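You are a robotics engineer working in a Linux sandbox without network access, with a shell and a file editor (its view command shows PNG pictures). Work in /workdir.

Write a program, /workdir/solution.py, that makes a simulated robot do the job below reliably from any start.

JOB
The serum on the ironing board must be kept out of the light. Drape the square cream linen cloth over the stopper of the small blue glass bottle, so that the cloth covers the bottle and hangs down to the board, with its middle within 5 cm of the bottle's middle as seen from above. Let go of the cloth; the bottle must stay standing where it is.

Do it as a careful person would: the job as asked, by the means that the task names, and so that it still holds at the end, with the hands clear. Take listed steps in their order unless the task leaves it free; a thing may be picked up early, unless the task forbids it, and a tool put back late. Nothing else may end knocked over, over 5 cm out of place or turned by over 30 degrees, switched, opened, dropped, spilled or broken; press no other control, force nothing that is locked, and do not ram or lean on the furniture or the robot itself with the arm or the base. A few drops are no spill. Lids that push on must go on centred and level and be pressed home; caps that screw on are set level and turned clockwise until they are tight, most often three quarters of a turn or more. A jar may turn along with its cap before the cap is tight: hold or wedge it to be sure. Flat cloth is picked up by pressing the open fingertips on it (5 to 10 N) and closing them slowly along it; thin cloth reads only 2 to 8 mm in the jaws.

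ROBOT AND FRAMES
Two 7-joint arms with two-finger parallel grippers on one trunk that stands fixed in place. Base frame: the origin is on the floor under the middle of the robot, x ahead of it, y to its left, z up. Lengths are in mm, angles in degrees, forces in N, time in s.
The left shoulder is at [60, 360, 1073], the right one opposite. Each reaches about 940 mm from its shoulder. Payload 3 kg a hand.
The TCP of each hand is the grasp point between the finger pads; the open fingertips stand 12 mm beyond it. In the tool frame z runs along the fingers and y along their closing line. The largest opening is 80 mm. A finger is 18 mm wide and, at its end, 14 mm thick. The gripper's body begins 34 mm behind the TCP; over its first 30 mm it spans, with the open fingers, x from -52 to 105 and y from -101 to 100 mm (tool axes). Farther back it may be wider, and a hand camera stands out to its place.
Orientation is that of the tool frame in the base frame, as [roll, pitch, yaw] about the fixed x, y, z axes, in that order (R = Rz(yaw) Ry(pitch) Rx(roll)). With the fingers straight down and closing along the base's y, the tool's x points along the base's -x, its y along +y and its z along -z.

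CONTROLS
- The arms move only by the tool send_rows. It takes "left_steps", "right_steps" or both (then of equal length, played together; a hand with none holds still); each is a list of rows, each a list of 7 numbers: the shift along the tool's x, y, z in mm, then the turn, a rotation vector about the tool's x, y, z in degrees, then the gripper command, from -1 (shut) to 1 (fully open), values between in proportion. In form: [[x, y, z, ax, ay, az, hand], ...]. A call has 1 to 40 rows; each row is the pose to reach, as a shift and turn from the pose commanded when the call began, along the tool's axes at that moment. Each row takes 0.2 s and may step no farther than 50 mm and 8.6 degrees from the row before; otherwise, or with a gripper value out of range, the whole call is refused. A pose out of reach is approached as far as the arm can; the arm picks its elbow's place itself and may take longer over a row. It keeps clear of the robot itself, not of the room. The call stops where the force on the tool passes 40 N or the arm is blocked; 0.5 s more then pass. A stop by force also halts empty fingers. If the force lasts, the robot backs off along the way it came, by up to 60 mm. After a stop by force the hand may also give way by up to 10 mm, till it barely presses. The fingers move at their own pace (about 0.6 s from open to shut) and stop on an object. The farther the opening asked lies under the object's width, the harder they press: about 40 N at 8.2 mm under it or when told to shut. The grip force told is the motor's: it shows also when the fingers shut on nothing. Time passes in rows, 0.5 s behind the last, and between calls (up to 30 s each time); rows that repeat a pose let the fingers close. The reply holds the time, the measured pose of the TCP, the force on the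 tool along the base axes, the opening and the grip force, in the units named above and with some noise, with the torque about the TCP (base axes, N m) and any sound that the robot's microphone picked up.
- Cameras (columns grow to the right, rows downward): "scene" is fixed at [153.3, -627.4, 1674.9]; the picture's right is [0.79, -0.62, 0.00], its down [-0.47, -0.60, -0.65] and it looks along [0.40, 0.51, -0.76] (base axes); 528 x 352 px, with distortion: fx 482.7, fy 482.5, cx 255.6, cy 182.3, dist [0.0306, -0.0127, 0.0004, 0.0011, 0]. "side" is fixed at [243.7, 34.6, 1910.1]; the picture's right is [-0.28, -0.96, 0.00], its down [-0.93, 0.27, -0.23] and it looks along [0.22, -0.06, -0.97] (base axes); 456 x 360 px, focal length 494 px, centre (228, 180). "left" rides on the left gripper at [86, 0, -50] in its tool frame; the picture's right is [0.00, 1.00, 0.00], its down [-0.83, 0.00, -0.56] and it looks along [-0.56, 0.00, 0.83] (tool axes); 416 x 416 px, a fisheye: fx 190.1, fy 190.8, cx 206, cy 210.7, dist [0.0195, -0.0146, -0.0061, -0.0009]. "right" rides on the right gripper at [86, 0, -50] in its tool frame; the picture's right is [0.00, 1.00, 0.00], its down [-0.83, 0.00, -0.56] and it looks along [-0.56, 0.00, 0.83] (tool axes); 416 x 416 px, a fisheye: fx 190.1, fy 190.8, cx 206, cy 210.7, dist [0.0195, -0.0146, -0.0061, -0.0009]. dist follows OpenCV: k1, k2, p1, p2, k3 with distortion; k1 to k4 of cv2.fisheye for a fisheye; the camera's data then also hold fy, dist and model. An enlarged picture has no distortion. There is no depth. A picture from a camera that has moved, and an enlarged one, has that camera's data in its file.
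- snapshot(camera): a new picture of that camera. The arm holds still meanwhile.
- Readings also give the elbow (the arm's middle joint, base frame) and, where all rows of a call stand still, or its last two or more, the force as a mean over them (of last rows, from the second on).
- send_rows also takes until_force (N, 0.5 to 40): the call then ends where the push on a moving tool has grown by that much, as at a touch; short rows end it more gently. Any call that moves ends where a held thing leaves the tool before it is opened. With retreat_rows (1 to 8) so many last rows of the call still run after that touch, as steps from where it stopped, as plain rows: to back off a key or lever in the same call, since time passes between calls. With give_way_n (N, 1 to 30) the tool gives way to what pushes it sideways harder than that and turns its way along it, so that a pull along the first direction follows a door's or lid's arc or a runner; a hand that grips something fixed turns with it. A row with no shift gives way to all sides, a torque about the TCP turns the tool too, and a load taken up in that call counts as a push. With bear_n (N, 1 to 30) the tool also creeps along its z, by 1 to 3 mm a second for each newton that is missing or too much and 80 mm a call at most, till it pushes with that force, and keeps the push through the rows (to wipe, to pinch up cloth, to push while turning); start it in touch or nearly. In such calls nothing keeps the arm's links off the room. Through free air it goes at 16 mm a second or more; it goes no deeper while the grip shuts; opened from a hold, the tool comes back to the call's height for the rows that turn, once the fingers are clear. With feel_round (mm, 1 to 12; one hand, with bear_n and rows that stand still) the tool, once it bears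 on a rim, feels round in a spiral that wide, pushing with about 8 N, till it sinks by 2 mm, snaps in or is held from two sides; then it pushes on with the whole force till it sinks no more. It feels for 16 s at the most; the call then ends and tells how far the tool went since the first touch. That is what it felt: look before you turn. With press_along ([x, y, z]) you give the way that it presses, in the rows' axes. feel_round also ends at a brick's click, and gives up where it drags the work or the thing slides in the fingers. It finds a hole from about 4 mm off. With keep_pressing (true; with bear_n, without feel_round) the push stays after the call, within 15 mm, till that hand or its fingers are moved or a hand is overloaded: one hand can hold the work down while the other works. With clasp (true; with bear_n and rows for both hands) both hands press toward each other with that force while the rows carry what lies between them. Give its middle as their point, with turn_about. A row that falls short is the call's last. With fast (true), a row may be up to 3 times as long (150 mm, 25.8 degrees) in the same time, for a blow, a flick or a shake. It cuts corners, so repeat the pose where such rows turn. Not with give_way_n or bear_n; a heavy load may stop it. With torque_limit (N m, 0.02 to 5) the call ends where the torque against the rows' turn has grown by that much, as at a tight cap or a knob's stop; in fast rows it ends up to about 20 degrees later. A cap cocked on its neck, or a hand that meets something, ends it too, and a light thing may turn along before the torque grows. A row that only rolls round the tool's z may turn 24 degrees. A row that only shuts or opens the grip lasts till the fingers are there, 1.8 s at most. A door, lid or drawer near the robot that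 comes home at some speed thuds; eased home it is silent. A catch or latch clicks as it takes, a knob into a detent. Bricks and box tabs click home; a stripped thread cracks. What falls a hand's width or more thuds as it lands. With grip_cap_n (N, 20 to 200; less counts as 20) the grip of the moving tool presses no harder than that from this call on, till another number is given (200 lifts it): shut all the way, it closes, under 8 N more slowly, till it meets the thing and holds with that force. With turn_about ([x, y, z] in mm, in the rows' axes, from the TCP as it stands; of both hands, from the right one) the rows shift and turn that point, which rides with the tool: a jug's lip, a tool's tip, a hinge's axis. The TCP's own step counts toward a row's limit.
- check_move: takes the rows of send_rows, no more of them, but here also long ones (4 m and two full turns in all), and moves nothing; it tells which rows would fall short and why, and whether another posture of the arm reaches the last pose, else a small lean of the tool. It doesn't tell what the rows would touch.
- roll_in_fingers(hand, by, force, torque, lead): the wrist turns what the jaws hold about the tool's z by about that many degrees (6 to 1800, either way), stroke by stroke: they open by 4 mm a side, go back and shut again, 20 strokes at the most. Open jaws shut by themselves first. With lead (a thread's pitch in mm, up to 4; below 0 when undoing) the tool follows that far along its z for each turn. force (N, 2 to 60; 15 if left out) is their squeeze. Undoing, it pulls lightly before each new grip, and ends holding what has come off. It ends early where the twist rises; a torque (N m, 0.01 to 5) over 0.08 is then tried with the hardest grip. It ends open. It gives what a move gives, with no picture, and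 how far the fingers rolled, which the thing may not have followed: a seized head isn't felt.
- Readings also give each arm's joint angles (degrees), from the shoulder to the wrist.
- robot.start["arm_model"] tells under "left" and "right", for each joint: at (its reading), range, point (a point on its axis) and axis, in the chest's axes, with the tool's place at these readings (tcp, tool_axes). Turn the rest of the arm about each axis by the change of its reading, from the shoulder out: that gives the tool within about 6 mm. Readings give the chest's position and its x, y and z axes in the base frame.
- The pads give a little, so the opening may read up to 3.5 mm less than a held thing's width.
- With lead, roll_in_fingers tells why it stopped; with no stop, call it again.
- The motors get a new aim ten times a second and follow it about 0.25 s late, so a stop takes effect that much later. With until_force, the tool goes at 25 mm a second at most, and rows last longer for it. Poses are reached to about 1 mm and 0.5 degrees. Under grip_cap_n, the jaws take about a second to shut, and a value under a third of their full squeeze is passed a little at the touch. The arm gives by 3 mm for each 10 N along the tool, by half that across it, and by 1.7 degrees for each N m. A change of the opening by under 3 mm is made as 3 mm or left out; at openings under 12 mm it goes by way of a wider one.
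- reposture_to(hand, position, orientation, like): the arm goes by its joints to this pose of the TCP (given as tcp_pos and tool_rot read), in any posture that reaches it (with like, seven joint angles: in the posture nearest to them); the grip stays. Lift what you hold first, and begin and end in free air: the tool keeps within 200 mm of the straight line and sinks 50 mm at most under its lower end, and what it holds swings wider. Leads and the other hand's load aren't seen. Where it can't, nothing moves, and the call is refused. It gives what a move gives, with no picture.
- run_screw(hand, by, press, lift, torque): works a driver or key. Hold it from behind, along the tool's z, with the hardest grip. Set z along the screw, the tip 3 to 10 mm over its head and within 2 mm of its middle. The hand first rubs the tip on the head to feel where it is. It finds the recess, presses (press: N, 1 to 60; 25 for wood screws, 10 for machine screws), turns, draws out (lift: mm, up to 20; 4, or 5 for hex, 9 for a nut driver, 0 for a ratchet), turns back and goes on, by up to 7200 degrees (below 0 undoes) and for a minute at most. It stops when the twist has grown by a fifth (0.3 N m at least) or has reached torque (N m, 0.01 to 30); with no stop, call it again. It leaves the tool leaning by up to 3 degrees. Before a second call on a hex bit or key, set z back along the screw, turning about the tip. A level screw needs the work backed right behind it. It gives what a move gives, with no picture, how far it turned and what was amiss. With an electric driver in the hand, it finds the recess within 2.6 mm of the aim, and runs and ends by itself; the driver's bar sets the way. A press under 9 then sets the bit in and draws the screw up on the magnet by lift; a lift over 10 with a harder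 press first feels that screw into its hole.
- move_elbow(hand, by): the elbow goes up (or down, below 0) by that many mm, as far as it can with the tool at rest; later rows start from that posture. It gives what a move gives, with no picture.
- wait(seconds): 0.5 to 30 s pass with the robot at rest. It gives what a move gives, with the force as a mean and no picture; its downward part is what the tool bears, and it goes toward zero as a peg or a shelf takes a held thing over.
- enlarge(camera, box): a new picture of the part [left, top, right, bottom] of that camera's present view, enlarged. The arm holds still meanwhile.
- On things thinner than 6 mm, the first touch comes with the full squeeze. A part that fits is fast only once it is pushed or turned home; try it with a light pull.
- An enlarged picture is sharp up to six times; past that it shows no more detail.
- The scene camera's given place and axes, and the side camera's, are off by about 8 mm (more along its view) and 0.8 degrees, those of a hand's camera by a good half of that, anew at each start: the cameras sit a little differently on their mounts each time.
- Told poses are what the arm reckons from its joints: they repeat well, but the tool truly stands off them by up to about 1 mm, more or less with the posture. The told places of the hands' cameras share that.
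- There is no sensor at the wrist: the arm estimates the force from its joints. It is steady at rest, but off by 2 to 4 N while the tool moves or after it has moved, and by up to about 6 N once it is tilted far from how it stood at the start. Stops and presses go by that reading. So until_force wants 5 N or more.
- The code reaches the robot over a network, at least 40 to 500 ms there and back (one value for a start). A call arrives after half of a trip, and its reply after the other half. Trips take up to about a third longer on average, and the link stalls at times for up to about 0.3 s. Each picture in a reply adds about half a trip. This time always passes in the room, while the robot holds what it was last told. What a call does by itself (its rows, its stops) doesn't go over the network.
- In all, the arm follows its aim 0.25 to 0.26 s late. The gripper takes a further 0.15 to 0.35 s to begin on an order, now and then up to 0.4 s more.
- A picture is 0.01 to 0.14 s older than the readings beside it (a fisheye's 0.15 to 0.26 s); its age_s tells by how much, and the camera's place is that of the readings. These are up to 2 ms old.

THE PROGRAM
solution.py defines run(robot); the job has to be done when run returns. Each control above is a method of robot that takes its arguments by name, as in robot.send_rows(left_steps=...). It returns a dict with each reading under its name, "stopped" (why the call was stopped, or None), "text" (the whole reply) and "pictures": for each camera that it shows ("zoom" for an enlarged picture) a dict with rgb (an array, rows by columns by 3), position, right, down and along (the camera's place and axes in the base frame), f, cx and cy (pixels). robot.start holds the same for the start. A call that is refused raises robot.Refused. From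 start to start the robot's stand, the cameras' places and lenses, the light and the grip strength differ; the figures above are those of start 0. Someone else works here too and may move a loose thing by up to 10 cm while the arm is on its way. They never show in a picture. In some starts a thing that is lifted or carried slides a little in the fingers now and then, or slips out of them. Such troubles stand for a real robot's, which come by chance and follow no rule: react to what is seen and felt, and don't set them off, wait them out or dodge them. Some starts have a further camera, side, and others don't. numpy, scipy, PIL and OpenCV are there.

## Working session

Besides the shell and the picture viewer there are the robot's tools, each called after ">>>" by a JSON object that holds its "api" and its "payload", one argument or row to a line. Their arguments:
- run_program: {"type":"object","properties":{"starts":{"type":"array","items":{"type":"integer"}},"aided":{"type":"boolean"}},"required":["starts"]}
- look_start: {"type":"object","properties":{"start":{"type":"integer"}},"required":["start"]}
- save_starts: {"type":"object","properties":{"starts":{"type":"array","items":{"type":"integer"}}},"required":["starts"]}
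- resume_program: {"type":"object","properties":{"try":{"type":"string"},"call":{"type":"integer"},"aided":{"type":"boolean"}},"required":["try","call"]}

Start 0 reads:
time: 0.0
left_tcp_pos: [603.2, 295.8, 1099.0]
left_tool_rot: [180.0, 0.0, -180.0]
left_ft_force: [0.0, 0.0, 0.0]
left_torque: [0.0, 0.0, 0.0]
left_grip_width: 80.1
left_gripper_force: 0.1
left_joint angles: [1.8, -1.3, 4.9, 115.9, 0.1, 65.4, 6.6]
left_elbow: [135.2, 351.0, 1391.1]
right_tcp_pos: [467.9, -128.2, 1182.4]
right_tool_rot: [180.0, 0.0, 179.9]
right_ft_force: [0.0, 0.0, 0.0]
right_torque: [0.0, 0.0, 0.0]
right_grip_width: 80.1
right_gripper_force: 0.1
right_joint angles: [19.2, -16.9, 9.1, 120.2, 2.7, 76.5, 27.4]
right_elbow: [43.0, -352.1, 1399.1]
chest position: [-0.0, -0.0, 1072.9]
chest axes: [[1.0, 0.0, 0.0], [0.0, 1.0, 0.0], [0.0, 0.0, 1.0]]
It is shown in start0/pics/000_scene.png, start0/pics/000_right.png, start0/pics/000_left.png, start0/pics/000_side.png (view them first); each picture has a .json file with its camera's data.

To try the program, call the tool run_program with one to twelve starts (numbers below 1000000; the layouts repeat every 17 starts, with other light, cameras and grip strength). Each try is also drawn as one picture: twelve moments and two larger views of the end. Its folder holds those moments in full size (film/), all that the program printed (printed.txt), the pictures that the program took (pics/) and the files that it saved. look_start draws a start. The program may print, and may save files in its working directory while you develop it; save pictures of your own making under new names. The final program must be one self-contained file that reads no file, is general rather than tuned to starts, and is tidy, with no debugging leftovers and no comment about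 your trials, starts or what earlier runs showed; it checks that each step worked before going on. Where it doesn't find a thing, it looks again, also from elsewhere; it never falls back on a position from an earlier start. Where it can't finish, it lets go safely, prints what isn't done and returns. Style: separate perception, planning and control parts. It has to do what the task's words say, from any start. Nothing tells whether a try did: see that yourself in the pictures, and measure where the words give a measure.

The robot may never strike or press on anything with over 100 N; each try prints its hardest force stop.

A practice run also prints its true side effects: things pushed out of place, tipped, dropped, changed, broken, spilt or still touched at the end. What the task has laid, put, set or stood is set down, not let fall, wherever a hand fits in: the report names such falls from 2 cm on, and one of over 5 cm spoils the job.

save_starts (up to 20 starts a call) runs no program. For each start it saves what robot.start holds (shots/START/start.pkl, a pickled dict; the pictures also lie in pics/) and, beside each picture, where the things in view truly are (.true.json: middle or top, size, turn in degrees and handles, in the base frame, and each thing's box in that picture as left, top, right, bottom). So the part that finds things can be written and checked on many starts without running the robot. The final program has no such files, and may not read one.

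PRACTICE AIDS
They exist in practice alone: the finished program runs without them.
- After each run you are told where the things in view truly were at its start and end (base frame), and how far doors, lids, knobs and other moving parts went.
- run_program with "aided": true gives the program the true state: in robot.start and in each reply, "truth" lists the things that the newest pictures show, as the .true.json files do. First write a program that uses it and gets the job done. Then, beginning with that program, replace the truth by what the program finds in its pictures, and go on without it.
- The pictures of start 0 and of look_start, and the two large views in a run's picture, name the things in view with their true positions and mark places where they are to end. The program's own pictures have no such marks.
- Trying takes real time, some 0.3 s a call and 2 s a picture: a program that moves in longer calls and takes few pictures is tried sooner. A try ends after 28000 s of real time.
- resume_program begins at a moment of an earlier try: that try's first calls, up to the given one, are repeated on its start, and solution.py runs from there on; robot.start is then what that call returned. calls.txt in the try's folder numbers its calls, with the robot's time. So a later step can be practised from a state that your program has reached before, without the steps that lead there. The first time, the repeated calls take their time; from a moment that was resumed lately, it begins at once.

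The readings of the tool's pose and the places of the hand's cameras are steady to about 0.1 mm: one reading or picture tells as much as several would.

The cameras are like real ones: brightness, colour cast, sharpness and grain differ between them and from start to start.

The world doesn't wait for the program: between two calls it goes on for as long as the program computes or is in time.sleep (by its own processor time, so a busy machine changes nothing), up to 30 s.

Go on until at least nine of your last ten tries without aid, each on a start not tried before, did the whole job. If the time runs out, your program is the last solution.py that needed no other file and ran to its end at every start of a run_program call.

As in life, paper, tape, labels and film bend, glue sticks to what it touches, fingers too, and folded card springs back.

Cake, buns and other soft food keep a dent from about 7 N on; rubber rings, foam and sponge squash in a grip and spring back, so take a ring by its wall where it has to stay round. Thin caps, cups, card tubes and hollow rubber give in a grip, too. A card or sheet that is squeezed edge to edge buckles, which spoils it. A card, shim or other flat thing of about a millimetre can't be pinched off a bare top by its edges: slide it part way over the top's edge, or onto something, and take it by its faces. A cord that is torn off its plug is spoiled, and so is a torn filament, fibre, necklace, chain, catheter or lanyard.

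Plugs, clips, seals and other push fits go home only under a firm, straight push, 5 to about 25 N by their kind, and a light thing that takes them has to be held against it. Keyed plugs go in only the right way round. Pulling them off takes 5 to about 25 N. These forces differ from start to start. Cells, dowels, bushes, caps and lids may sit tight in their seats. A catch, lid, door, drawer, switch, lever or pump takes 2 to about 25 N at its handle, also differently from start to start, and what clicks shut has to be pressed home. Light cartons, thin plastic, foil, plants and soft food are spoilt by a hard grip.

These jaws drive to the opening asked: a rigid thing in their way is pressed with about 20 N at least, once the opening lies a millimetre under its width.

```bash
cd /workdir; ls -laR . | head -50; cat start0/pics/*.json; nproc; free -g; python3 -V; pip list 2>/dev/null | head -80
```

```text
.:
total 16
drwxr-xr-x  4 agent agent 4096 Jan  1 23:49 .
drwxr-xr-x 22 root  root  4096 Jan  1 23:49 ..
drwxr-xr-x  2 agent agent 4096 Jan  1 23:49 pics
drwxr-xr-x  3 agent agent 4096 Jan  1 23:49 start0

./pics:
total 8
drwxr-xr-x 2 agent agent 4096 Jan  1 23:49 .
drwxr-xr-x 4 agent agent 4096 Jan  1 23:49 ..

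./start0:
total 12
drwxr-xr-x 3 agent agent 4096 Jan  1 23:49 .
drwxr-xr-x 4 agent agent 4096 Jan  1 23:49 ..
drwxr-xr-x 2 agent agent 4096 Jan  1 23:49 pics

./start0/pics:
total 1004
drwxr-xr-x 2 agent agent   4096 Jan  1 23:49 .
drwxr-xr-x 3 agent agent   4096 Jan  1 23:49 ..
-rw-r--r-- 1 agent agent    270 Jan  1  1970 000_left.json
-rw-r--r-- 1 agent agent 218760 Jan  1  1970 000_left.png
-rw-r--r-- 1 agent agent    269 Jan  1  1970 000_right.json
-rw-r--r-- 1 agent agent 230440 Jan  1  1970 000_right.png
-rw-r--r-- 1 agent agent    274 Jan  1  1970 000_scene.json
-rw-r--r-- 1 agent agent 260641 Jan  1  1970 000_scene.png
-rw-r--r-- 1 agent agent    196 Jan  1  1970 000_side.json
-rw-r--r-- 1 agent agent 283303 Jan  1  1970 000_side.png
{"position": [517.9, 297.2, 1150.9], "right": [-0.0001, 1.0, 0.0005], "down": [0.827, -0.0002, 0.5622], "along": [0.5622, 0.0005, -0.827], "f": 190.1, "cx": 206.0, "cy": 210.7, "fy": 190.8, "dist": [0.0195, -0.0146, -0.0061, -0.0009], "model": "fisheye", "age_s": 0.212}{"position": [382.2, -127.8, 1233.6], "right": [0.001, 1.0, 0.0011], "down": [0.827, -0.0015, 0.5621], "along": [0.5621, 0.0004, -0.827], "f": 190.1, "cx": 206.0, "cy": 210.7, "fy": 190.8, "dist": [0.0195, -0.0146, -0.0061, -0.0009], "model": "fisheye", "age_s": 0.242}{"position": [153.3, -627.4, 1674.9], "right": [0.7874, -0.6165, 0.0], "down": [-0.4665, -0.5958, -0.6537], "along": [0.403, 0.5147, -0.7567], "f": 482.7, "cx": 255.6, "cy": 182.3, "fy": 482.5, "dist": [0.0306, -0.0127, 0.0004, 0.0011, 0], "model": "radial", "age_s": 0.082}{"position": [243.7, 34.6, 1910.1], "right": [-0.2812, -0.9596, 0.0], "down": [-0.9343, 0.2738, -0.2285], "along": [0.2193, -0.0643, -0.9735], "f": 494.5, "cx": 228.0, "cy": 180.0, "age_s": 0.041}2
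               total        used        free      shared  buff/cache   available
Mem:               3           0           3           0           0           3
Swap:              0           0           0
Python 3.13.15
```

View /workdir/start0/pics/000_scene.png

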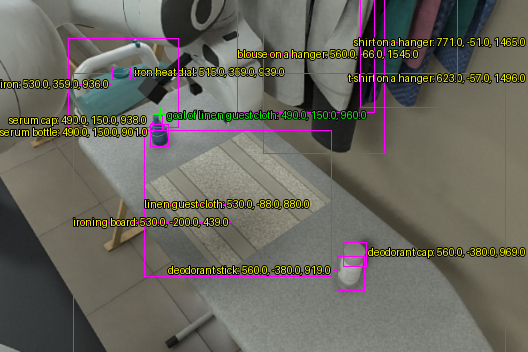

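View /workdir/start0/pics/000_right.png

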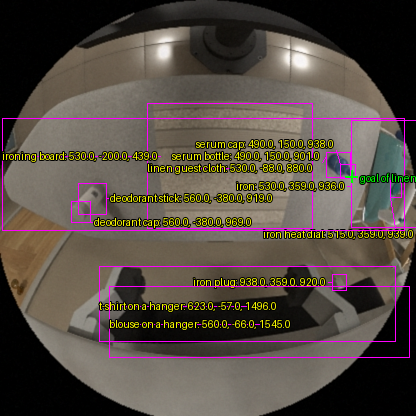

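View /workdir/start0/pics/000_left.png

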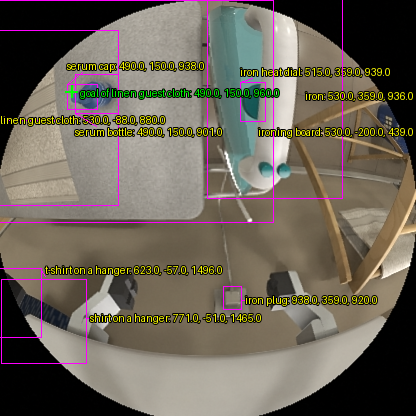

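View /workdir/start0/pics/000_side.png

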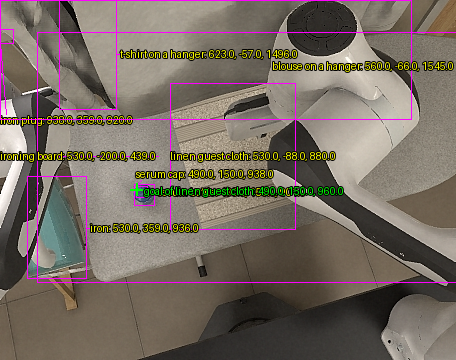

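>>> {"api": "save_starts", "payload": {
  "starts": [0,1,2,3,4,5,6,7,8,9,10,11,12,13,14,15,16]
}}

```text
shots/0: start.pkl, pics/000_scene.true.json, pics/000_right.true.json, pics/000_left.true.json, pics/000_side.true.json
shots/1: start.pkl, pics/000_scene.true.json, pics/000_right.true.json, pics/000_left.true.json, pics/000_side.true.json
shots/2: start.pkl, pics/000_scene.true.json, pics/000_right.true.json, pics/000_left.true.json, pics/000_side.true.json
shots/3: start.pkl, pics/000_scene.true.json, pics/000_right.true.json, pics/000_left.true.json, pics/000_side.true.json
shots/4: start.pkl, pics/000_scene.true.json, pics/000_right.true.json, pics/000_left.true.json, pics/000_side.true.json
shots/5: start.pkl, pics/000_scene.true.json, pics/000_right.true.json, pics/000_left.true.json, pics/000_side.true.json
shots/6: start.pkl, pics/000_scene.true.json, pics/000_right.true.json, pics/000_left.true.json, pics/000_side.true.json
shots/7: start.pkl, pics/000_scene.true.json, pics/000_right.true.json, pics/000_left.true.json, pics/000_side.true.json
shots/8: start.pkl, pics/000_scene.true.json, pics/000_right.true.json, pics/000_left.true.json, pics/000_side.true.json
shots/9: start.pkl, pics/000_scene.true.json, pics/000_right.true.json, pics/000_left.true.json, pics/000_side.true.json
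shots/10: start.pkl, pics/000_scene.true.json, pics/000_right.true.json, pics/000_left.true.json, pics/000_side.true.json
shots/11: start.pkl, pics/000_scene.true.json, pics/000_right.true.json, pics/000_left.true.json, pics/000_side.true.json
shots/12: start.pkl, pics/000_scene.true.json, pics/000_right.true.json, pics/000_left.true.json, pics/000_side.true.json
shots/13: start.pkl, pics/000_scene.true.json, pics/000_right.true.json, pics/000_left.true.json, pics/000_side.true.json
shots/14: start.pkl, pics/000_scene.true.json, pics/000_right.true.json, pics/000_left.true.json, pics/000_side.true.json
shots/15: start.pkl, pics/000_scene.true.json, pics/000_right.true.json, pics/000_left.true.json, pics/000_side.true.json
shots/16: start.pkl, pics/000_scene.true.json, pics/000_right.true.json, pics/000_left.true.json, pics/000_side.true.json
```

```bash
cd /workdir; ls shots/0 shots/0/pics; cat shots/0/pics/000_scene.true.json; echo; python3 -c "
import pickle
d=pickle.load(open('shots/0/start.pkl','rb'))
for k,v in d.items():
    if k=='pictures':
        for c,p in v.items(): print(c,{a:(b if a!='rgb' else b.shape) for a,b in p.items()})
    else: print(k,':',v)
"; python3 -c "
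import cv2,scipy,numpy,PIL;print(cv2.__version__,scipy.__version__,numpy.__version__,PIL.__version__)
import matplotlib"
```

```text
shots/0:
pics
start.pkl

shots/0/pics:
000_left.json
000_left.png
000_left.true.json
000_right.json
000_right.png
000_right.true.json
000_scene.json
000_scene.png
000_scene.true.json
000_side.json
000_side.png
000_side.true.json
{"time_s": 0.0, "things": [{"name": "linen guest cloth", "centre": [530.0, -88.0, 880.0], "corners": [[390.0, 53.0, 880.0], [390.0, -227.0, 880.0], [670.0, -227.0, 880.0], [670.0, 52.0, 880.0]], "top_z": 880.0, "own_corners": [[670.0, -227.0, 880.0], [670.0, 52.0, 880.0], [390.0, 53.0, 880.0], [390.0, -227.0, 880.0]], "lies_open": 1.0, "box": [144, 130, 331, 276]}, {"name": "ironing board top", "top": [530.0, -87.0, 879.0], "size": [688.0, 340.0], "yaw": -90.0}, {"name": "iron heat dial", "centre": [515.0, 359.0, 939.0], "handles": [[515.0, 359.0, 940.0]], "moves": "turns", "axis": [0.0, 0.0, -1.0], "pivot": [515.0, 359.0, 934.0], "now": 0.0, "shut_open": [0.0, 270.0], "box": [112, 67, 130, 79]}, {"name": "iron", "centre": [530.0, 359.0, 936.0], "size": [280.0, 115.0, 151.0], "yaw": -180.0, "tilt": 0, "foot_top_z": [860.0, 1012.0], "handles": [[520.0, 359.0, 989.0]], "box": [68, 38, 178, 127]}, {"name": "serum cap", "centre": [490.0, 150.0, 938.0], "size": [20.0, 20.0, 31.0], "yaw": 90.0, "tilt": 0, "foot_top_z": [922.0, 953.0], "box": [153, 115, 162, 130]}, {"name": "serum bottle", "centre": [490.0, 150.0, 901.0], "size": [38.0, 38.0, 43.0], "yaw": 90.0, "tilt": 0, "foot_top_z": [879.0, 922.0], "box": [150, 124, 168, 146]}, {"name": "deodorant cap", "centre": [560.0, -380.0, 969.0], "size": [35.0, 35.0, 22.0], "yaw": 90.0, "tilt": 0, "foot_top_z": [958.0, 981.0], "box": [343, 242, 366, 266]}, {"name": "deodorant stick",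 "centre": [560.0, -380.0, 919.0], "size": [36.0, 36.0, 79.0], "yaw": 90.0, "tilt": 0, "foot_top_z": [879.0, 958.0], "box": [337, 256, 364, 290]}, {"name": "iron plug", "centre": [938.0, 359.0, 920.0], "size": [36.0, 40.0, 43.0], "yaw": -90.0, "tilt": 90, "foot_top_z": [900.0, 940.0]}, {"name": "ironing board", "centre": [530.0, -200.0, 439.0], "size": [1251.0, 380.0, 881.0], "yaw": -90.0, "tilt": 0, "foot_top_z": [-2.0, 879.0], "handles": [[344.0, -200.0, 864.0]], "box": [73, 73, 505, 367]}, {"name": "t-shirt on a hanger", "centre": [623.0, -57.0, 1496.0], "size": [499.0, 839.0, 48.0], "yaw": 89.0, "tilt": 90, "foot_top_z": [1046.0, 1946.0], "handles": [[615.0, -69.0, 1868.0]], "box": [263, -1, 384, 153]}, {"name": "blouse on a hanger", "centre": [560.0, -66.0, 1545.0], "size": [499.0, 767.0, 44.0], "yaw": 91.0, "tilt": 90, "foot_top_z": [1145.0, 1946.0], "handles": [[559.0, -70.0, 1868.0]], "box": [237, -1, 374, 112]}, {"name": "shirt on a hanger", "centre": [771.0, -51.0, 1465.0], "size": [499.0, 888.0, 54.0], "yaw": 88.0, "tilt": 90, "foot_top_z": [985.0, 1946.0], "handles": [[769.0, -69.0, 1868.0]], "box": [360, -2, 457, 107]}]}
stopped : None
text : time: 0.0
left_tcp_pos: [603.2, 295.8, 1099.0]
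left_tool_rot: [180.0, 0.0, -180.0]
left_ft_force: [0.0, 0.0, 0.0]
left_torque: [0.0, 0.0, 0.0]
left_grip_width: 80.1
left_gripper_force: 0.1
left_joint angles: [1.8, -1.3, 4.9, 115.9, 0.1, 65.4, 6.6]
left_elbow: [135.2, 351.0, 1391.1]
right_tcp_pos: [467.9, -128.2, 1182.4]
right_tool_rot: [180.0, 0.0, 179.9]
right_ft_force: [0.0, 0.0, 0.0]
right_torque: [0.0, 0.0, 0.0]
right_grip_width: 80.1
right_gripper_force: 0.1
right_joint angles: [19.2, -16.9, 9.1, 120.2, 2.7, 76.5, 27.4]
right_elbow: [43.0, -352.1, 1399.1]
chest position: [-0.0, -0.0, 1072.9]
chest axes: [[1.0, 0.0, 0.0], [0.0, 1.0, 0.0], [0.0, 0.0, 1.0]]
time : 0.0
left_tcp_pos : [603.2, 295.8, 1099.0]
left_tool_rot : [180.0, 0.0, -180.0]
left_ft_force : [0.0, 0.0, 0.0]
left_torque : [0.0, 0.0, 0.0]
left_grip_width : 80.1
left_gripper_force : 0.1
left_joint angles : [1.8, -1.3, 4.9, 115.9, 0.1, 65.4, 6.6]
left_elbow : [135.2, 351.0, 1391.1]
right_tcp_pos : [467.9, -128.2, 1182.4]
right_tool_rot : [180.0, 0.0, 179.9]
right_ft_force : [0.0, 0.0, 0.0]
right_torque : [0.0, 0.0, 0.0]
right_grip_width : 80.1
right_gripper_force : 0.1
right_joint angles : [19.2, -16.9, 9.1, 120.2, 2.7, 76.5, 27.4]
right_elbow : [43.0, -352.1, 1399.1]
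chest position : [-0.0, -0.0, 1072.9]
chest axes : [[1.0, 0.0, 0.0], [0.0, 1.0, 0.0], [0.0, 0.0, 1.0]]
scene {'position': array([ 153.3, -627.4, 1674.9]), 'right': array([ 0.7874, -0.6165,  0.    ]), 'down': array([-0.4665, -0.5958, -0.6537]), 'along': array([ 0.403 ,  0.5147, -0.7567]), 'f': 482.7, 'cx': 255.6, 'cy': 182.3, 'fy': 482.5, 'dist': array([ 0.0306, -0.0127,  0.0004,  0.0011,  0.    ]), 'model': 'radial', 'age_s': 0.082, 'rgb': (352, 528, 3)}
right {'position': array([ 382.2, -127.8, 1233.6]), 'right': array([0.001 , 1.    , 0.0011]), 'down': array([ 0.827 , -0.0015,  0.5621]), 'along': array([ 5.621e-01,  4.000e-04, -8.270e-01]), 'f': 190.1, 'cx': 206.0, 'cy': 210.7, 'fy': 190.8, 'dist': array([ 0.0195, -0.0146, -0.0061, -0.0009]), 'model': 'fisheye', 'age_s': 0.242, 'rgb': (416, 416, 3)}
left {'position': array([ 517.9,  297.2, 1150.9]), 'right': array([-1.e-04,  1.e+00,  5.e-04]), 'down': array([ 8.270e-01, -2.000e-04,  5.622e-01]), 'along': array([ 5.622e-01,  5.000e-04, -8.270e-01]), 'f': 190.1, 'cx': 206.0, 'cy': 210.7, 'fy': 190.8, 'dist': array([ 0.0195, -0.0146, -0.0061, -0.0009]), 'model': 'fisheye', 'age_s': 0.212, 'rgb': (416, 416, 3)}
side {'position': array([ 243.7,   34.6, 1910.1]), 'right': array([-0.2812, -0.9596,  0.    ]), 'down': array([-0.9343,  0.2738, -0.2285]), 'along': array([ 0.2193, -0.0643, -0.9735]), 'f': 494.5, 'cx': 228.0, 'cy': 180.0, 'age_s': 0.041, 'rgb': (360, 456, 3)}
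arm_model : {'left': {'at': [1.81, -1.29, 4.87, 115.86, 0.13, 65.43, 6.65], 'range': [[-164.0, 164.0], [-99.0, 99.0], [-164.0, 164.0], [6.0, 174.0], [-164.0, 164.0], [-33.0, 179.0], [-209.0, 119.0]], 'point': [[60.0, 360.0, 0.0], [60.0, 360.0, 0.0], [52.9, 360.2, 315.9], [134.8, 350.6, 317.8], [515.7, 306.1, 233.1], [515.7, 306.1, 233.1], [603.1, 295.9, 126.1]], 'axis': [[0.0, 0.0, -1.0], [0.0317, 0.9995, 0.0], [0.0225, -0.0007, -0.9997], [0.1164, 0.9932, 0.0019], [-0.9033, 0.1051, 0.4159], [0.1155, 0.9933, -0.0001], [0.0001, 0.0001, 1.0]], 'slides': [False, False, False, False, False, False, False], 'tcp': [603.1, 295.9, 26.1], 'tool_axes': [[-1.0, -0.0003, 0.0001], [-0.0003, 1.0, -0.0001], [-0.0001, -0.0001, -1.0]]}, 'right': {'at': [19.19, -16.85, 9.14, 120.19, 2.73, 76.47, 27.35], 'range': [[-164.0, 164.0], [-99.0, 99.0], [-164.0, 164.0], [6.0, 174.0], [-164.0, 164.0], [-33.0, 179.0], [-209.0, 119.0]], 'point': [[60.0, -360.0, 0.0], [60.0, -360.0, 0.0], [-26.5, -390.1, 302.4], [42.8, -352.1, 326.0], [389.9, -168.5, 316.4], [389.9, -168.5, 316.4], [468.1, -128.1, 209.4]], 'axis': [[0.0, 0.0, 1.0], [-0.3287, 0.9444, 0.0], [-0.2738, -0.0953, 0.9571], [-0.4681, 0.8825, -0.0461], [0.8639, 0.446, -0.2339], [-0.4587, 0.8886, 0.0003], [0.0, 0.0003, -1.0]], 'slides': [False, False, False, False, False, False, False], 'tcp': [468.1, -128.1, 109.4], 'tool_axes': [[-1.0, 0.0009, 0.0], [0.0009, 1.0, 0.0003], [0.0, 0.0003, -1.0]]}}
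4.12.0 1.16.1 2.3.5 12.3.0Traceback (most recent call last):
  File "<string>", line 3, in <module>
    import matplotlib
ModuleNotFoundError: No module named 'matplotlib'
```

```bash
cd /workdir; mkdir -p dev; cat > dev/summ.py <<'E'
import pickle,json,glob,sys,os,numpy as np,cv2
starts=[int(a) for a in sys.argv[1:]] or range(17)
for s in starts:
    d=pickle.load(open(f'shots/{s}/start.pkl','rb'))
    th={}
    for f in glob.glob(f'shots/{s}/pics/*.true.json'):
        for t in json.load(open(f))['things']: th[t['name']]=t
    print('==',s,list(d['pictures']),d['left_tcp_pos'],d['left_tool_rot'],d['right_tcp_pos'],d['right_tool_rot'],d['chest position'])
    for n,t in th.items():
        if 'cloth' in n: print('   ',n,t['centre'],t['corners'])
        else: print('   ',n,t.get('centre',t.get('top')),t.get('size'),t.get('yaw'),t.get('foot_top_z'))
E
python3 dev/summ.py
cat > dev/mont.py <<'E'
import pickle,sys,numpy as np,cv2
cam=sys.argv[1]; starts=[int(a) for a in sys.argv[4:]]
ims=[]
for s in starts:
    d=pickle.load(open(f'shots/{s}/start.pkl','rb'))
    if cam not in d['pictures']: continue
    im=d['pictures'][cam]['rgb'][:,:,::-1].copy()
    cv2.putText(im,str(s),(5,20),0,0.7,(0,255,255),2); ims.append(im)
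H=max(i.shape[0] for i in ims);W=max(i.shape[1] for i in ims);n=int(sys.argv[3])
out=np.zeros((H*((len(ims)+n-1)//n),W*n,3),np.uint8)
for k,i in enumerate(ims): out[k//n*H:k//n*H+i.shape[0],k%n*W:k%n*W+i.shape[1]]=i
cv2.imwrite(sys.argv[2],out)
E
python3 dev/mont.py scene dev/m1.png 3 0 1 2 3 4 5 6 7 8;python3 dev/mont.py scene dev/m2.png 3 9 10 11 12 13 14 15 16
```

```text
== 0 ['scene', 'right', 'left', 'side'] [603.2, 295.8, 1099.0] [180.0, 0.0, -180.0] [467.9, -128.2, 1182.4] [180.0, 0.0, 179.9] [-0.0, -0.0, 1072.9]
    linen guest cloth [530.0, -88.0, 880.0] [[390.0, 53.0, 880.0], [390.0, -227.0, 880.0], [670.0, -227.0, 880.0], [670.0, 52.0, 880.0]]
    ironing board top [530.0, -87.0, 879.0] [688.0, 340.0] -90.0 None
    iron heat dial [515.0, 359.0, 939.0] None None None
    iron [530.0, 359.0, 936.0] [280.0, 115.0, 151.0] -180.0 [860.0, 1012.0]
    serum cap [490.0, 150.0, 938.0] [20.0, 20.0, 31.0] 90.0 [922.0, 953.0]
    serum bottle [490.0, 150.0, 901.0] [38.0, 38.0, 43.0] 90.0 [879.0, 922.0]
    deodorant cap [560.0, -380.0, 969.0] [35.0, 35.0, 22.0] 90.0 [958.0, 981.0]
    deodorant stick [560.0, -380.0, 919.0] [36.0, 36.0, 79.0] 90.0 [879.0, 958.0]
    iron plug [938.0, 359.0, 920.0] [36.0, 40.0, 43.0] -90.0 [900.0, 940.0]
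    ironing board [530.0, -200.0, 439.0] [1251.0, 380.0, 881.0] -90.0 [-2.0, 879.0]
    t-shirt on a hanger [623.0, -57.0, 1496.0] [499.0, 839.0, 48.0] 89.0 [1046.0, 1946.0]
    blouse on a hanger [560.0, -66.0, 1545.0] [499.0, 767.0, 44.0] 91.0 [1145.0, 1946.0]
    shirt on a hanger [771.0, -51.0, 1465.0] [499.0, 888.0, 54.0] 88.0 [985.0, 1946.0]
== 1 ['scene', 'right', 'left', 'side'] [464.3, 139.9, 1130.5] [180.0, 0.0, 180.0] [433.3, -218.4, 1181.2] [180.0, 0.0, -179.9] [0.1, -0.1, 1073.1]
    linen guest cloth [530.0, -137.0, 880.0] [[390.0, 3.0, 880.0], [390.0, -277.0, 880.0], [670.0, -277.0, 880.0], [670.0, 3.0, 880.0]]
    ironing board top [530.0, -137.0, 879.0] [688.0, 340.0] -90.0 None
    serum cap [490.0, 100.0, 938.0] [20.0, 20.0, 31.0] 90.0 [922.0, 953.0]
    serum bottle [490.0, 100.0, 901.0] [38.0, 38.0, 43.0] 90.0 [879.0, 922.0]
    iron heat dial [515.0, 309.0, 939.0] None None None
    iron [530.0, 309.0, 936.0] [280.0, 115.0, 151.0] -180.0 [860.0, 1012.0]
    deodorant cap [560.0, -430.0, 969.0] [35.0, 35.0, 22.0] 90.0 [958.0, 981.0]
    deodorant stick [560.0, -430.0, 919.0] [36.0, 36.0, 79.0] 90.0 [879.0, 958.0]
    ironing board [530.0, -249.0, 439.0] [1251.0, 380.0, 881.0] -90.0 [-2.0, 879.0]
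    blouse on a hanger [560.0, -116.0, 1545.0] [499.0, 767.0, 44.0] 91.0 [1145.0, 1946.0]
    t-shirt on a hanger [623.0, -107.0, 1496.0] [499.0, 839.0, 48.0] 89.0 [1046.0, 1946.0]
== 2 ['scene', 'right', 'left', 'side'] [496.0, 157.1, 1175.2] [180.0, 0.0, -180.0] [426.3, -230.8, 1152.4] [-180.0, -0.1, 180.0] [0.1, -0.0, 1073.2]
    linen guest cloth [580.0, -138.0, 880.0] [[440.0, 3.0, 880.0], [440.0, -277.0, 880.0], [720.0, -277.0, 880.0], [720.0, 2.0, 880.0]]
    ironing board top [580.0, -137.0, 879.0] [688.0, 340.0] -90.0 None
    serum cap [540.0, 100.0, 938.0] [20.0, 20.0, 31.0] 90.0 [922.0, 953.0]
    serum bottle [540.0, 100.0, 901.0] [38.0, 38.0, 43.0] 90.0 [879.0, 922.0]
    iron heat dial [565.0, 309.0, 939.0] None None None
    deodorant cap [610.0, -430.0, 969.0] [35.0, 35.0, 22.0] 90.0 [958.0, 981.0]
    iron [580.0, 309.0, 936.0] [280.0, 115.0, 151.0] -180.0 [860.0, 1012.0]
    deodorant stick [610.0, -430.0, 919.0] [36.0, 36.0, 79.0] 90.0 [879.0, 958.0]
    ironing board [580.0, -250.0, 439.0] [1251.0, 380.0, 881.0] -90.0 [-2.0, 879.0]
== 3 ['scene', 'right', 'left', 'side'] [537.4, 296.0, 1148.7] [-180.0, 0.0, 180.0] [469.1, -124.2, 1132.1] [-180.0, 0.0, 180.0] [0.0, 0.1, 1072.9]
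    linen guest cloth [530.0, -88.0, 880.0] [[390.0, 53.0, 880.0], [390.0, -227.0, 880.0], [670.0, -227.0, 880.0], [670.0, 52.0, 880.0]]
    ironing board top [530.0, -87.0, 879.0] [688.0, 340.0] -90.0 None
    iron heat dial [515.0, 359.0, 939.0] None None None
    serum cap [490.0, 150.0, 938.0] [20.0, 20.0, 31.0] 90.0 [922.0, 953.0]
    iron [530.0, 359.0, 936.0] [280.0, 115.0, 151.0] -180.0 [860.0, 1012.0]
    serum bottle [490.0, 150.0, 901.0] [38.0, 38.0, 43.0] 90.0 [879.0, 922.0]
    deodorant cap [560.0, -380.0, 969.0] [35.0, 35.0, 22.0] 90.0 [958.0, 981.0]
    ironing board [530.0, -200.0, 439.0] [1251.0, 380.0, 881.0] -90.0 [-2.0, 879.0]
    deodorant stick [560.0, -380.0, 919.0] [36.0, 36.0, 79.0] 90.0 [879.0, 958.0]
== 4 ['scene', 'right', 'left', 'side'] [456.1, 165.4, 1126.6] [-179.9, 0.0, -180.0] [429.0, -227.5, 1144.6] [179.9, 0.0, -180.0] [-0.0, -0.2, 1073.1]
    linen guest cloth [530.0, -138.0, 880.0] [[390.0, 3.0, 880.0], [390.0, -277.0, 880.0], [670.0, -277.0, 880.0], [670.0, 2.0, 880.0]]
    ironing board top [530.0, -137.0, 879.0] [688.0, 340.0] -90.0 None
    serum cap [490.0, 100.0, 938.0] [20.0, 20.0, 31.0] 90.0 [922.0, 953.0]
    serum bottle [490.0, 100.0, 901.0] [38.0, 38.0, 43.0] 90.0 [879.0, 922.0]
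    iron heat dial [515.0, 309.0, 939.0] None None None
    iron [530.0, 309.0, 936.0] [280.0, 115.0, 151.0] -180.0 [860.0, 1012.0]
    deodorant cap [560.0, -430.0, 969.0] [35.0, 35.0, 22.0] 90.0 [958.0, 981.0]
    deodorant stick [560.0, -430.0, 919.0] [36.0, 36.0, 79.0] 90.0 [879.0, 958.0]
    ironing board [530.0, -250.0, 439.0] [1251.0, 380.0, 881.0] -90.0 [-2.0, 879.0]
== 5 ['scene', 'right', 'left', 'side'] [648.9, 217.3, 1096.9] [-179.9, 0.0, -179.9] [512.8, -251.4, 1112.5] [-180.0, 0.0, 180.0] [0.1, -0.1, 1073.0]
    linen guest cloth [580.0, -138.0, 880.0] [[440.0, 3.0, 880.0], [440.0, -277.0, 880.0], [720.0, -277.0, 880.0], [720.0, 2.0, 880.0]]
    ironing board top [580.0, -137.0, 879.0] [688.0, 340.0] -90.0 None
    iron heat dial [565.0, 309.0, 939.0] None None None
    serum cap [540.0, 100.0, 938.0] [20.0, 20.0, 31.0] 90.0 [922.0, 953.0]
    iron [580.0, 309.0, 936.0] [280.0, 115.0, 151.0] -180.0 [860.0, 1012.0]
    deodorant cap [610.0, -430.0, 969.0] [35.0, 35.0, 22.0] 90.0 [958.0, 981.0]
    serum bottle [540.0, 100.0, 901.0] [38.0, 38.0, 43.0] 90.0 [879.0, 922.0]
    deodorant stick [610.0, -430.0, 919.0] [36.0, 36.0, 79.0] 90.0 [879.0, 958.0]
    ironing board [580.0, -250.0, 439.0] [1251.0, 380.0, 881.0] -90.0 [-2.0, 879.0]
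    iron plug [988.0, 309.0, 920.0] [36.0, 40.0, 43.0] -90.0 [900.0, 940.0]
== 6 ['scene', 'right', 'left', 'side'] [596.8, 329.0, 1133.9] [179.9, 0.0, -180.0] [468.1, -127.6, 1185.5] [-180.0, 0.0, 180.0] [0.1, 0.1, 1073.1]
    linen guest cloth [530.0, -88.0, 880.0] [[390.0, 53.0, 880.0], [390.0, -227.0, 880.0], [670.0, -227.0, 880.0], [670.0, 52.0, 880.0]]
    ironing board top [530.0, -87.0, 879.0] [688.0, 340.0] -90.0 None
    iron heat dial [515.0, 359.0, 939.0] None None None
    iron [530.0, 359.0, 936.0] [280.0, 115.0, 151.0] -180.0 [860.0, 1012.0]
    serum cap [490.0, 150.0, 938.0] [20.0, 20.0, 31.0] 90.0 [922.0, 953.0]
    serum bottle [490.0, 150.0, 901.0] [38.0, 38.0, 43.0] 90.0 [879.0, 922.0]
    deodorant cap [560.0, -380.0, 969.0] [35.0, 35.0, 22.0] 90.0 [958.0, 981.0]
    deodorant stick [560.0, -380.0, 919.0] [36.0, 36.0, 79.0] 90.0 [879.0, 958.0]
    ironing board [530.0, -200.0, 439.0] [1251.0, 380.0, 881.0] -90.0 [-2.0, 879.0]
    iron plug [938.0, 359.0, 920.0] [36.0, 40.0, 43.0] -90.0 [900.0, 940.0]
    t-shirt on a hanger [623.0, -57.0, 1496.0] [499.0, 839.0, 48.0] 89.0 [1046.0, 1946.0]
    blouse on a hanger [560.0, -66.0, 1545.0] [499.0, 767.0, 44.0] 91.0 [1145.0, 1946.0]
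    shirt on a hanger [771.0, -51.0, 1465.0] [499.0, 888.0, 54.0] 88.0 [985.0, 1946.0]
== 7 ['scene', 'right', 'left', 'side'] [468.2, 127.3, 1126.7] [180.0, 0.0, -180.0] [441.1, -201.5, 1160.3] [180.0, 0.0, 180.0] [-0.1, -0.1, 1073.0]
    linen guest cloth [530.0, -138.0, 880.0] [[390.0, 3.0, 880.0], [390.0, -277.0, 880.0], [670.0, -277.0, 880.0], [670.0, 2.0, 880.0]]
    ironing board top [530.0, -137.0, 879.0] [688.0, 340.0] -90.0 None
    serum cap [490.0, 100.0, 938.0] [20.0, 20.0, 31.0] 90.0 [922.0, 953.0]
    serum bottle [490.0, 100.0, 901.0] [38.0, 38.0, 43.0] 90.0 [879.0, 922.0]
    iron heat dial [515.0, 309.0, 939.0] None None None
    iron [530.0, 309.0, 936.0] [280.0, 115.0, 151.0] -180.0 [860.0, 1012.0]
    deodorant cap [560.0, -430.0, 969.0] [35.0, 35.0, 22.0] 90.0 [958.0, 981.0]
    deodorant stick [560.0, -430.0, 919.0] [36.0, 36.0, 79.0] 90.0 [879.0, 958.0]
    ironing board [530.0, -250.0, 439.0] [1251.0, 380.0, 881.0] -90.0 [-2.0, 879.0]
== 8 ['scene', 'right', 'left', 'side'] [519.8, 205.3, 1155.1] [-180.0, 0.0, -179.9] [519.7, -258.5, 1101.8] [180.0, 0.0, -179.9] [-0.0, -0.2, 1072.9]
    linen guest cloth [580.0, -137.0, 880.0] [[440.0, 3.0, 880.0], [440.0, -277.0, 880.0], [720.0, -277.0, 880.0], [720.0, 3.0, 880.0]]
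    ironing board top [580.0, -137.0, 879.0] [688.0, 340.0] -90.0 None
    deodorant cap [610.0, -430.0, 969.0] [35.0, 35.0, 22.0] 90.0 [958.0, 981.0]
    iron heat dial [565.0, 309.0, 939.0] None None None
    serum cap [540.0, 100.0, 938.0] [20.0, 20.0, 31.0] 90.0 [922.0, 953.0]
    deodorant stick [610.0, -430.0, 919.0] [36.0, 36.0, 79.0] 90.0 [879.0, 958.0]
    serum bottle [540.0, 100.0, 901.0] [38.0, 38.0, 43.0] 90.0 [879.0, 922.0]
    iron [580.0, 309.0, 936.0] [280.0, 115.0, 151.0] -180.0 [860.0, 1012.0]
    ironing board [580.0, -249.0, 439.0] [1251.0, 380.0, 881.0] -90.0 [-2.0, 879.0]
== 9 ['scene', 'right', 'left', 'side'] [525.0, 255.0, 1102.6] [180.0, 0.0, 180.0] [466.7, -134.5, 1181.4] [-179.8, 0.0, 179.7] [0.1, -0.1, 1072.9]
    linen guest cloth [530.0, -88.0, 880.0] [[390.0, 53.0, 880.0], [390.0, -227.0, 880.0], [670.0, -227.0, 880.0], [670.0, 52.0, 880.0]]
    ironing board top [530.0, -87.0, 879.0] [688.0, 340.0] -90.0 None
    iron heat dial [515.0, 359.0, 939.0] None None None
    serum cap [490.0, 150.0, 938.0] [20.0, 20.0, 31.0] 90.0 [922.0, 953.0]
    serum bottle [490.0, 150.0, 901.0] [38.0, 38.0, 43.0] 90.0 [879.0, 922.0]
    iron [530.0, 359.0, 936.0] [280.0, 115.0, 151.0] -180.0 [860.0, 1012.0]
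    deodorant cap [560.0, -380.0, 969.0] [35.0, 35.0, 22.0] 90.0 [958.0, 981.0]
    deodorant stick [560.0, -380.0, 919.0] [36.0, 36.0, 79.0] 90.0 [879.0, 958.0]
    ironing board [530.0, -200.0, 439.0] [1251.0, 380.0, 881.0] -90.0 [-2.0, 879.0]
    t-shirt on a hanger [623.0, -57.0, 1496.0] [499.0, 839.0, 48.0] 89.0 [1046.0, 1946.0]
    blouse on a hanger [560.0, -66.0, 1545.0] [499.0, 767.0, 44.0] 91.0 [1145.0, 1946.0]
    shirt on a hanger [771.0, -51.0, 1465.0] [499.0, 888.0, 54.0] 88.0 [985.0, 1946.0]
== 10 ['scene', 'right', 'left', 'side'] [494.5, 229.0, 1101.9] [-180.0, 0.0, -180.0] [425.3, -234.4, 1199.3] [180.0, -0.1, 179.9] [0.1, -0.0, 1073.1]
    linen guest cloth [530.0, -137.0, 880.0] [[390.0, 3.0, 880.0], [390.0, -277.0, 880.0], [670.0, -277.0, 880.0], [670.0, 3.0, 880.0]]
    ironing board top [530.0, -137.0, 879.0] [688.0, 340.0] -90.0 None
    iron heat dial [515.0, 309.0, 939.0] None None None
    serum cap [490.0, 100.0, 938.0] [20.0, 20.0, 31.0] 90.0 [922.0, 953.0]
    iron [530.0, 309.0, 936.0] [280.0, 115.0, 151.0] -180.0 [860.0, 1012.0]
    serum bottle [490.0, 100.0, 901.0] [38.0, 38.0, 43.0] 90.0 [879.0, 922.0]
    deodorant cap [560.0, -430.0, 969.0] [35.0, 35.0, 22.0] 90.0 [958.0, 981.0]
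    deodorant stick [560.0, -430.0, 919.0] [36.0, 36.0, 79.0] 90.0 [879.0, 958.0]
    ironing board [530.0, -249.0, 439.0] [1251.0, 380.0, 881.0] -90.0 [-2.0, 879.0]
    blouse on a hanger [560.0, -116.0, 1545.0] [499.0, 767.0, 44.0] 91.0 [1145.0, 1946.0]
    t-shirt on a hanger [623.0, -107.0, 1496.0] [499.0, 839.0, 48.0] 89.0 [1046.0, 1946.0]
== 11 ['scene', 'right', 'left', 'side'] [564.4, 251.0, 1092.2] [-180.0, 0.0, 180.0] [434.2, -216.9, 1157.7] [-180.0, 0.0, 180.0] [0.2, 0.2, 1073.0]
    linen guest cloth [580.0, -138.0, 880.0] [[440.0, 3.0, 880.0], [440.0, -277.0, 880.0], [720.0, -277.0, 880.0], [720.0, 2.0, 880.0]]
    ironing board top [580.0, -137.0, 879.0] [688.0, 340.0] -90.0 None
    iron heat dial [565.0, 309.0, 939.0] None None None
    iron [580.0, 309.0, 936.0] [280.0, 115.0, 151.0] -180.0 [860.0, 1012.0]
    serum cap [540.0, 100.0, 938.0] [20.0, 20.0, 31.0] 90.0 [922.0, 953.0]
    serum bottle [540.0, 100.0, 901.0] [38.0, 38.0, 43.0] 90.0 [879.0, 922.0]
    deodorant cap [610.0, -430.0, 969.0] [35.0, 35.0, 22.0] 90.0 [958.0, 981.0]
    deodorant stick [610.0, -430.0, 919.0] [36.0, 36.0, 79.0] 90.0 [879.0, 958.0]
    ironing board [580.0, -250.0, 439.0] [1251.0, 380.0, 881.0] -90.0 [-2.0, 879.0]
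== 12 ['scene', 'right', 'left', 'side'] [513.3, 309.5, 1172.2] [-180.0, -0.1, -180.0] [470.7, -117.0, 1141.7] [180.0, 0.0, -180.0] [-0.2, 0.0, 1073.0]
    linen guest cloth [530.0, -88.0, 880.0] [[390.0, 53.0, 880.0], [390.0, -227.0, 880.0], [670.0, -227.0, 880.0], [670.0, 52.0, 880.0]]
    ironing board top [530.0, -87.0, 879.0] [688.0, 340.0] -90.0 None
    iron heat dial [515.0, 359.0, 939.0] None None None
    serum cap [490.0, 150.0, 938.0] [20.0, 20.0, 31.0] 90.0 [922.0, 953.0]
    iron [530.0, 359.0, 936.0] [280.0, 115.0, 151.0] -180.0 [860.0, 1012.0]
    serum bottle [490.0, 150.0, 901.0] [38.0, 38.0, 43.0] 90.0 [879.0, 922.0]
    deodorant cap [560.0, -380.0, 969.0] [35.0, 35.0, 22.0] 90.0 [958.0, 981.0]
    ironing board [530.0, -200.0, 439.0] [1251.0, 380.0, 881.0] -90.0 [-2.0, 879.0]
    deodorant stick [560.0, -380.0, 919.0] [36.0, 36.0, 79.0] 90.0 [879.0, 958.0]
== 13 ['scene', 'right', 'left', 'side'] [600.1, 247.0, 1137.2] [180.0, 0.0, -179.8] [480.3, -218.8, 1125.0] [-179.9, 0.0, -179.9] [-0.1, -0.0, 1072.9]
    linen guest cloth [530.0, -137.0, 880.0] [[390.0, 3.0, 880.0], [390.0, -277.0, 880.0], [670.0, -277.0, 880.0], [670.0, 3.0, 880.0]]
    ironing board top [530.0, -137.0, 879.0] [688.0, 340.0] -90.0 None
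    iron heat dial [515.0, 309.0, 939.0] None None None
    iron [530.0, 309.0, 936.0] [280.0, 115.0, 151.0] -180.0 [860.0, 1012.0]
    serum cap [490.0, 100.0, 938.0] [20.0, 20.0, 31.0] 90.0 [922.0, 953.0]
    deodorant cap [560.0, -430.0, 969.0] [35.0, 35.0, 22.0] 90.0 [958.0, 981.0]
    serum bottle [490.0, 100.0, 901.0] [38.0, 38.0, 43.0] 90.0 [879.0, 922.0]
    deodorant stick [560.0, -430.0, 919.0] [36.0, 36.0, 79.0] 90.0 [879.0, 958.0]
    ironing board [530.0, -249.0, 439.0] [1251.0, 380.0, 881.0] -90.0 [-2.0, 879.0]
    iron plug [937.0, 309.0, 920.0] [36.0, 40.0, 43.0] -90.0 [900.0, 940.0]
== 14 ['scene', 'right', 'left', 'side'] [588.8, 272.0, 1121.8] [180.0, 0.0, -180.0] [465.6, -262.7, 1168.8] [180.0, 0.0, -180.0] [-0.0, 0.1, 1072.9]
    linen guest cloth [580.0, -138.0, 880.0] [[440.0, 3.0, 880.0], [440.0, -277.0, 880.0], [720.0, -277.0, 880.0], [720.0, 2.0, 880.0]]
    ironing board top [580.0, -137.0, 879.0] [688.0, 340.0] -90.0 None
    iron heat dial [565.0, 309.0, 939.0] None None None
    iron [580.0, 309.0, 936.0] [280.0, 115.0, 151.0] -180.0 [860.0, 1012.0]
    serum cap [540.0, 100.0, 938.0] [20.0, 20.0, 31.0] 90.0 [922.0, 953.0]
    serum bottle [540.0, 100.0, 901.0] [38.0, 38.0, 43.0] 90.0 [879.0, 922.0]
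    deodorant cap [610.0, -430.0, 969.0] [35.0, 35.0, 22.0] 90.0 [958.0, 981.0]
    deodorant stick [610.0, -430.0, 919.0] [36.0, 36.0, 79.0] 90.0 [879.0, 958.0]
    ironing board [580.0, -250.0, 439.0] [1251.0, 380.0, 881.0] -90.0 [-2.0, 879.0]
    iron plug [988.0, 309.0, 920.0] [36.0, 40.0, 43.0] -90.0 [900.0, 940.0]
== 15 ['scene', 'right', 'left', 'side'] [474.5, 226.2, 1174.3] [-179.9, 0.1, -180.0] [422.4, -238.3, 1126.8] [179.9, 0.0, -179.9] [-0.1, -0.0, 1073.1]
    linen guest cloth [530.0, -138.0, 880.0] [[390.0, 3.0, 880.0], [390.0, -277.0, 880.0], [670.0, -277.0, 880.0], [670.0, 2.0, 880.0]]
    ironing board top [530.0, -137.0, 879.0] [688.0, 340.0] -90.0 None
    iron heat dial [515.0, 309.0, 939.0] None None None
    serum cap [490.0, 100.0, 938.0] [20.0, 20.0, 31.0] 90.0 [922.0, 953.0]
    deodorant cap [560.0, -430.0, 969.0] [35.0, 35.0, 22.0] 90.0 [958.0, 981.0]
    iron [530.0, 309.0, 936.0] [280.0, 115.0, 151.0] -180.0 [860.0, 1012.0]
    serum bottle [490.0, 100.0, 901.0] [38.0, 38.0, 43.0] 90.0 [879.0, 922.0]
    deodorant stick [560.0, -430.0, 919.0] [36.0, 36.0, 79.0] 90.0 [879.0, 958.0]
    ironing board [530.0, -250.0, 439.0] [1251.0, 380.0, 881.0] -90.0 [-2.0, 879.0]
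== 16 ['scene', 'right', 'left', 'side'] [466.2, 135.0, 1140.2] [-180.0, 0.0, -179.9] [443.8, -195.0, 1156.7] [-180.0, 0.0, -179.9] [-0.1, 0.1, 1072.8]
    linen guest cloth [580.0, -137.0, 880.0] [[440.0, 3.0, 880.0], [440.0, -277.0, 880.0], [720.0, -277.0, 880.0], [720.0, 3.0, 880.0]]
    ironing board top [580.0, -137.0, 879.0] [688.0, 340.0] -90.0 None
    serum cap [540.0, 100.0, 938.0] [20.0, 20.0, 31.0] 90.0 [922.0, 953.0]
    serum bottle [540.0, 100.0, 901.0] [38.0, 38.0, 43.0] 90.0 [879.0, 922.0]
    iron heat dial [565.0, 309.0, 939.0] None None None
    iron [580.0, 309.0, 936.0] [280.0, 115.0, 151.0] -180.0 [860.0, 1012.0]
    deodorant cap [610.0, -430.0, 969.0] [35.0, 35.0, 22.0] 90.0 [958.0, 981.0]
    deodorant stick [610.0, -430.0, 919.0] [36.0, 36.0, 79.0] 90.0 [879.0, 958.0]
    ironing board [580.0, -249.0, 439.0] [1251.0, 380.0, 881.0] -90.0 [-2.0, 879.0]
```

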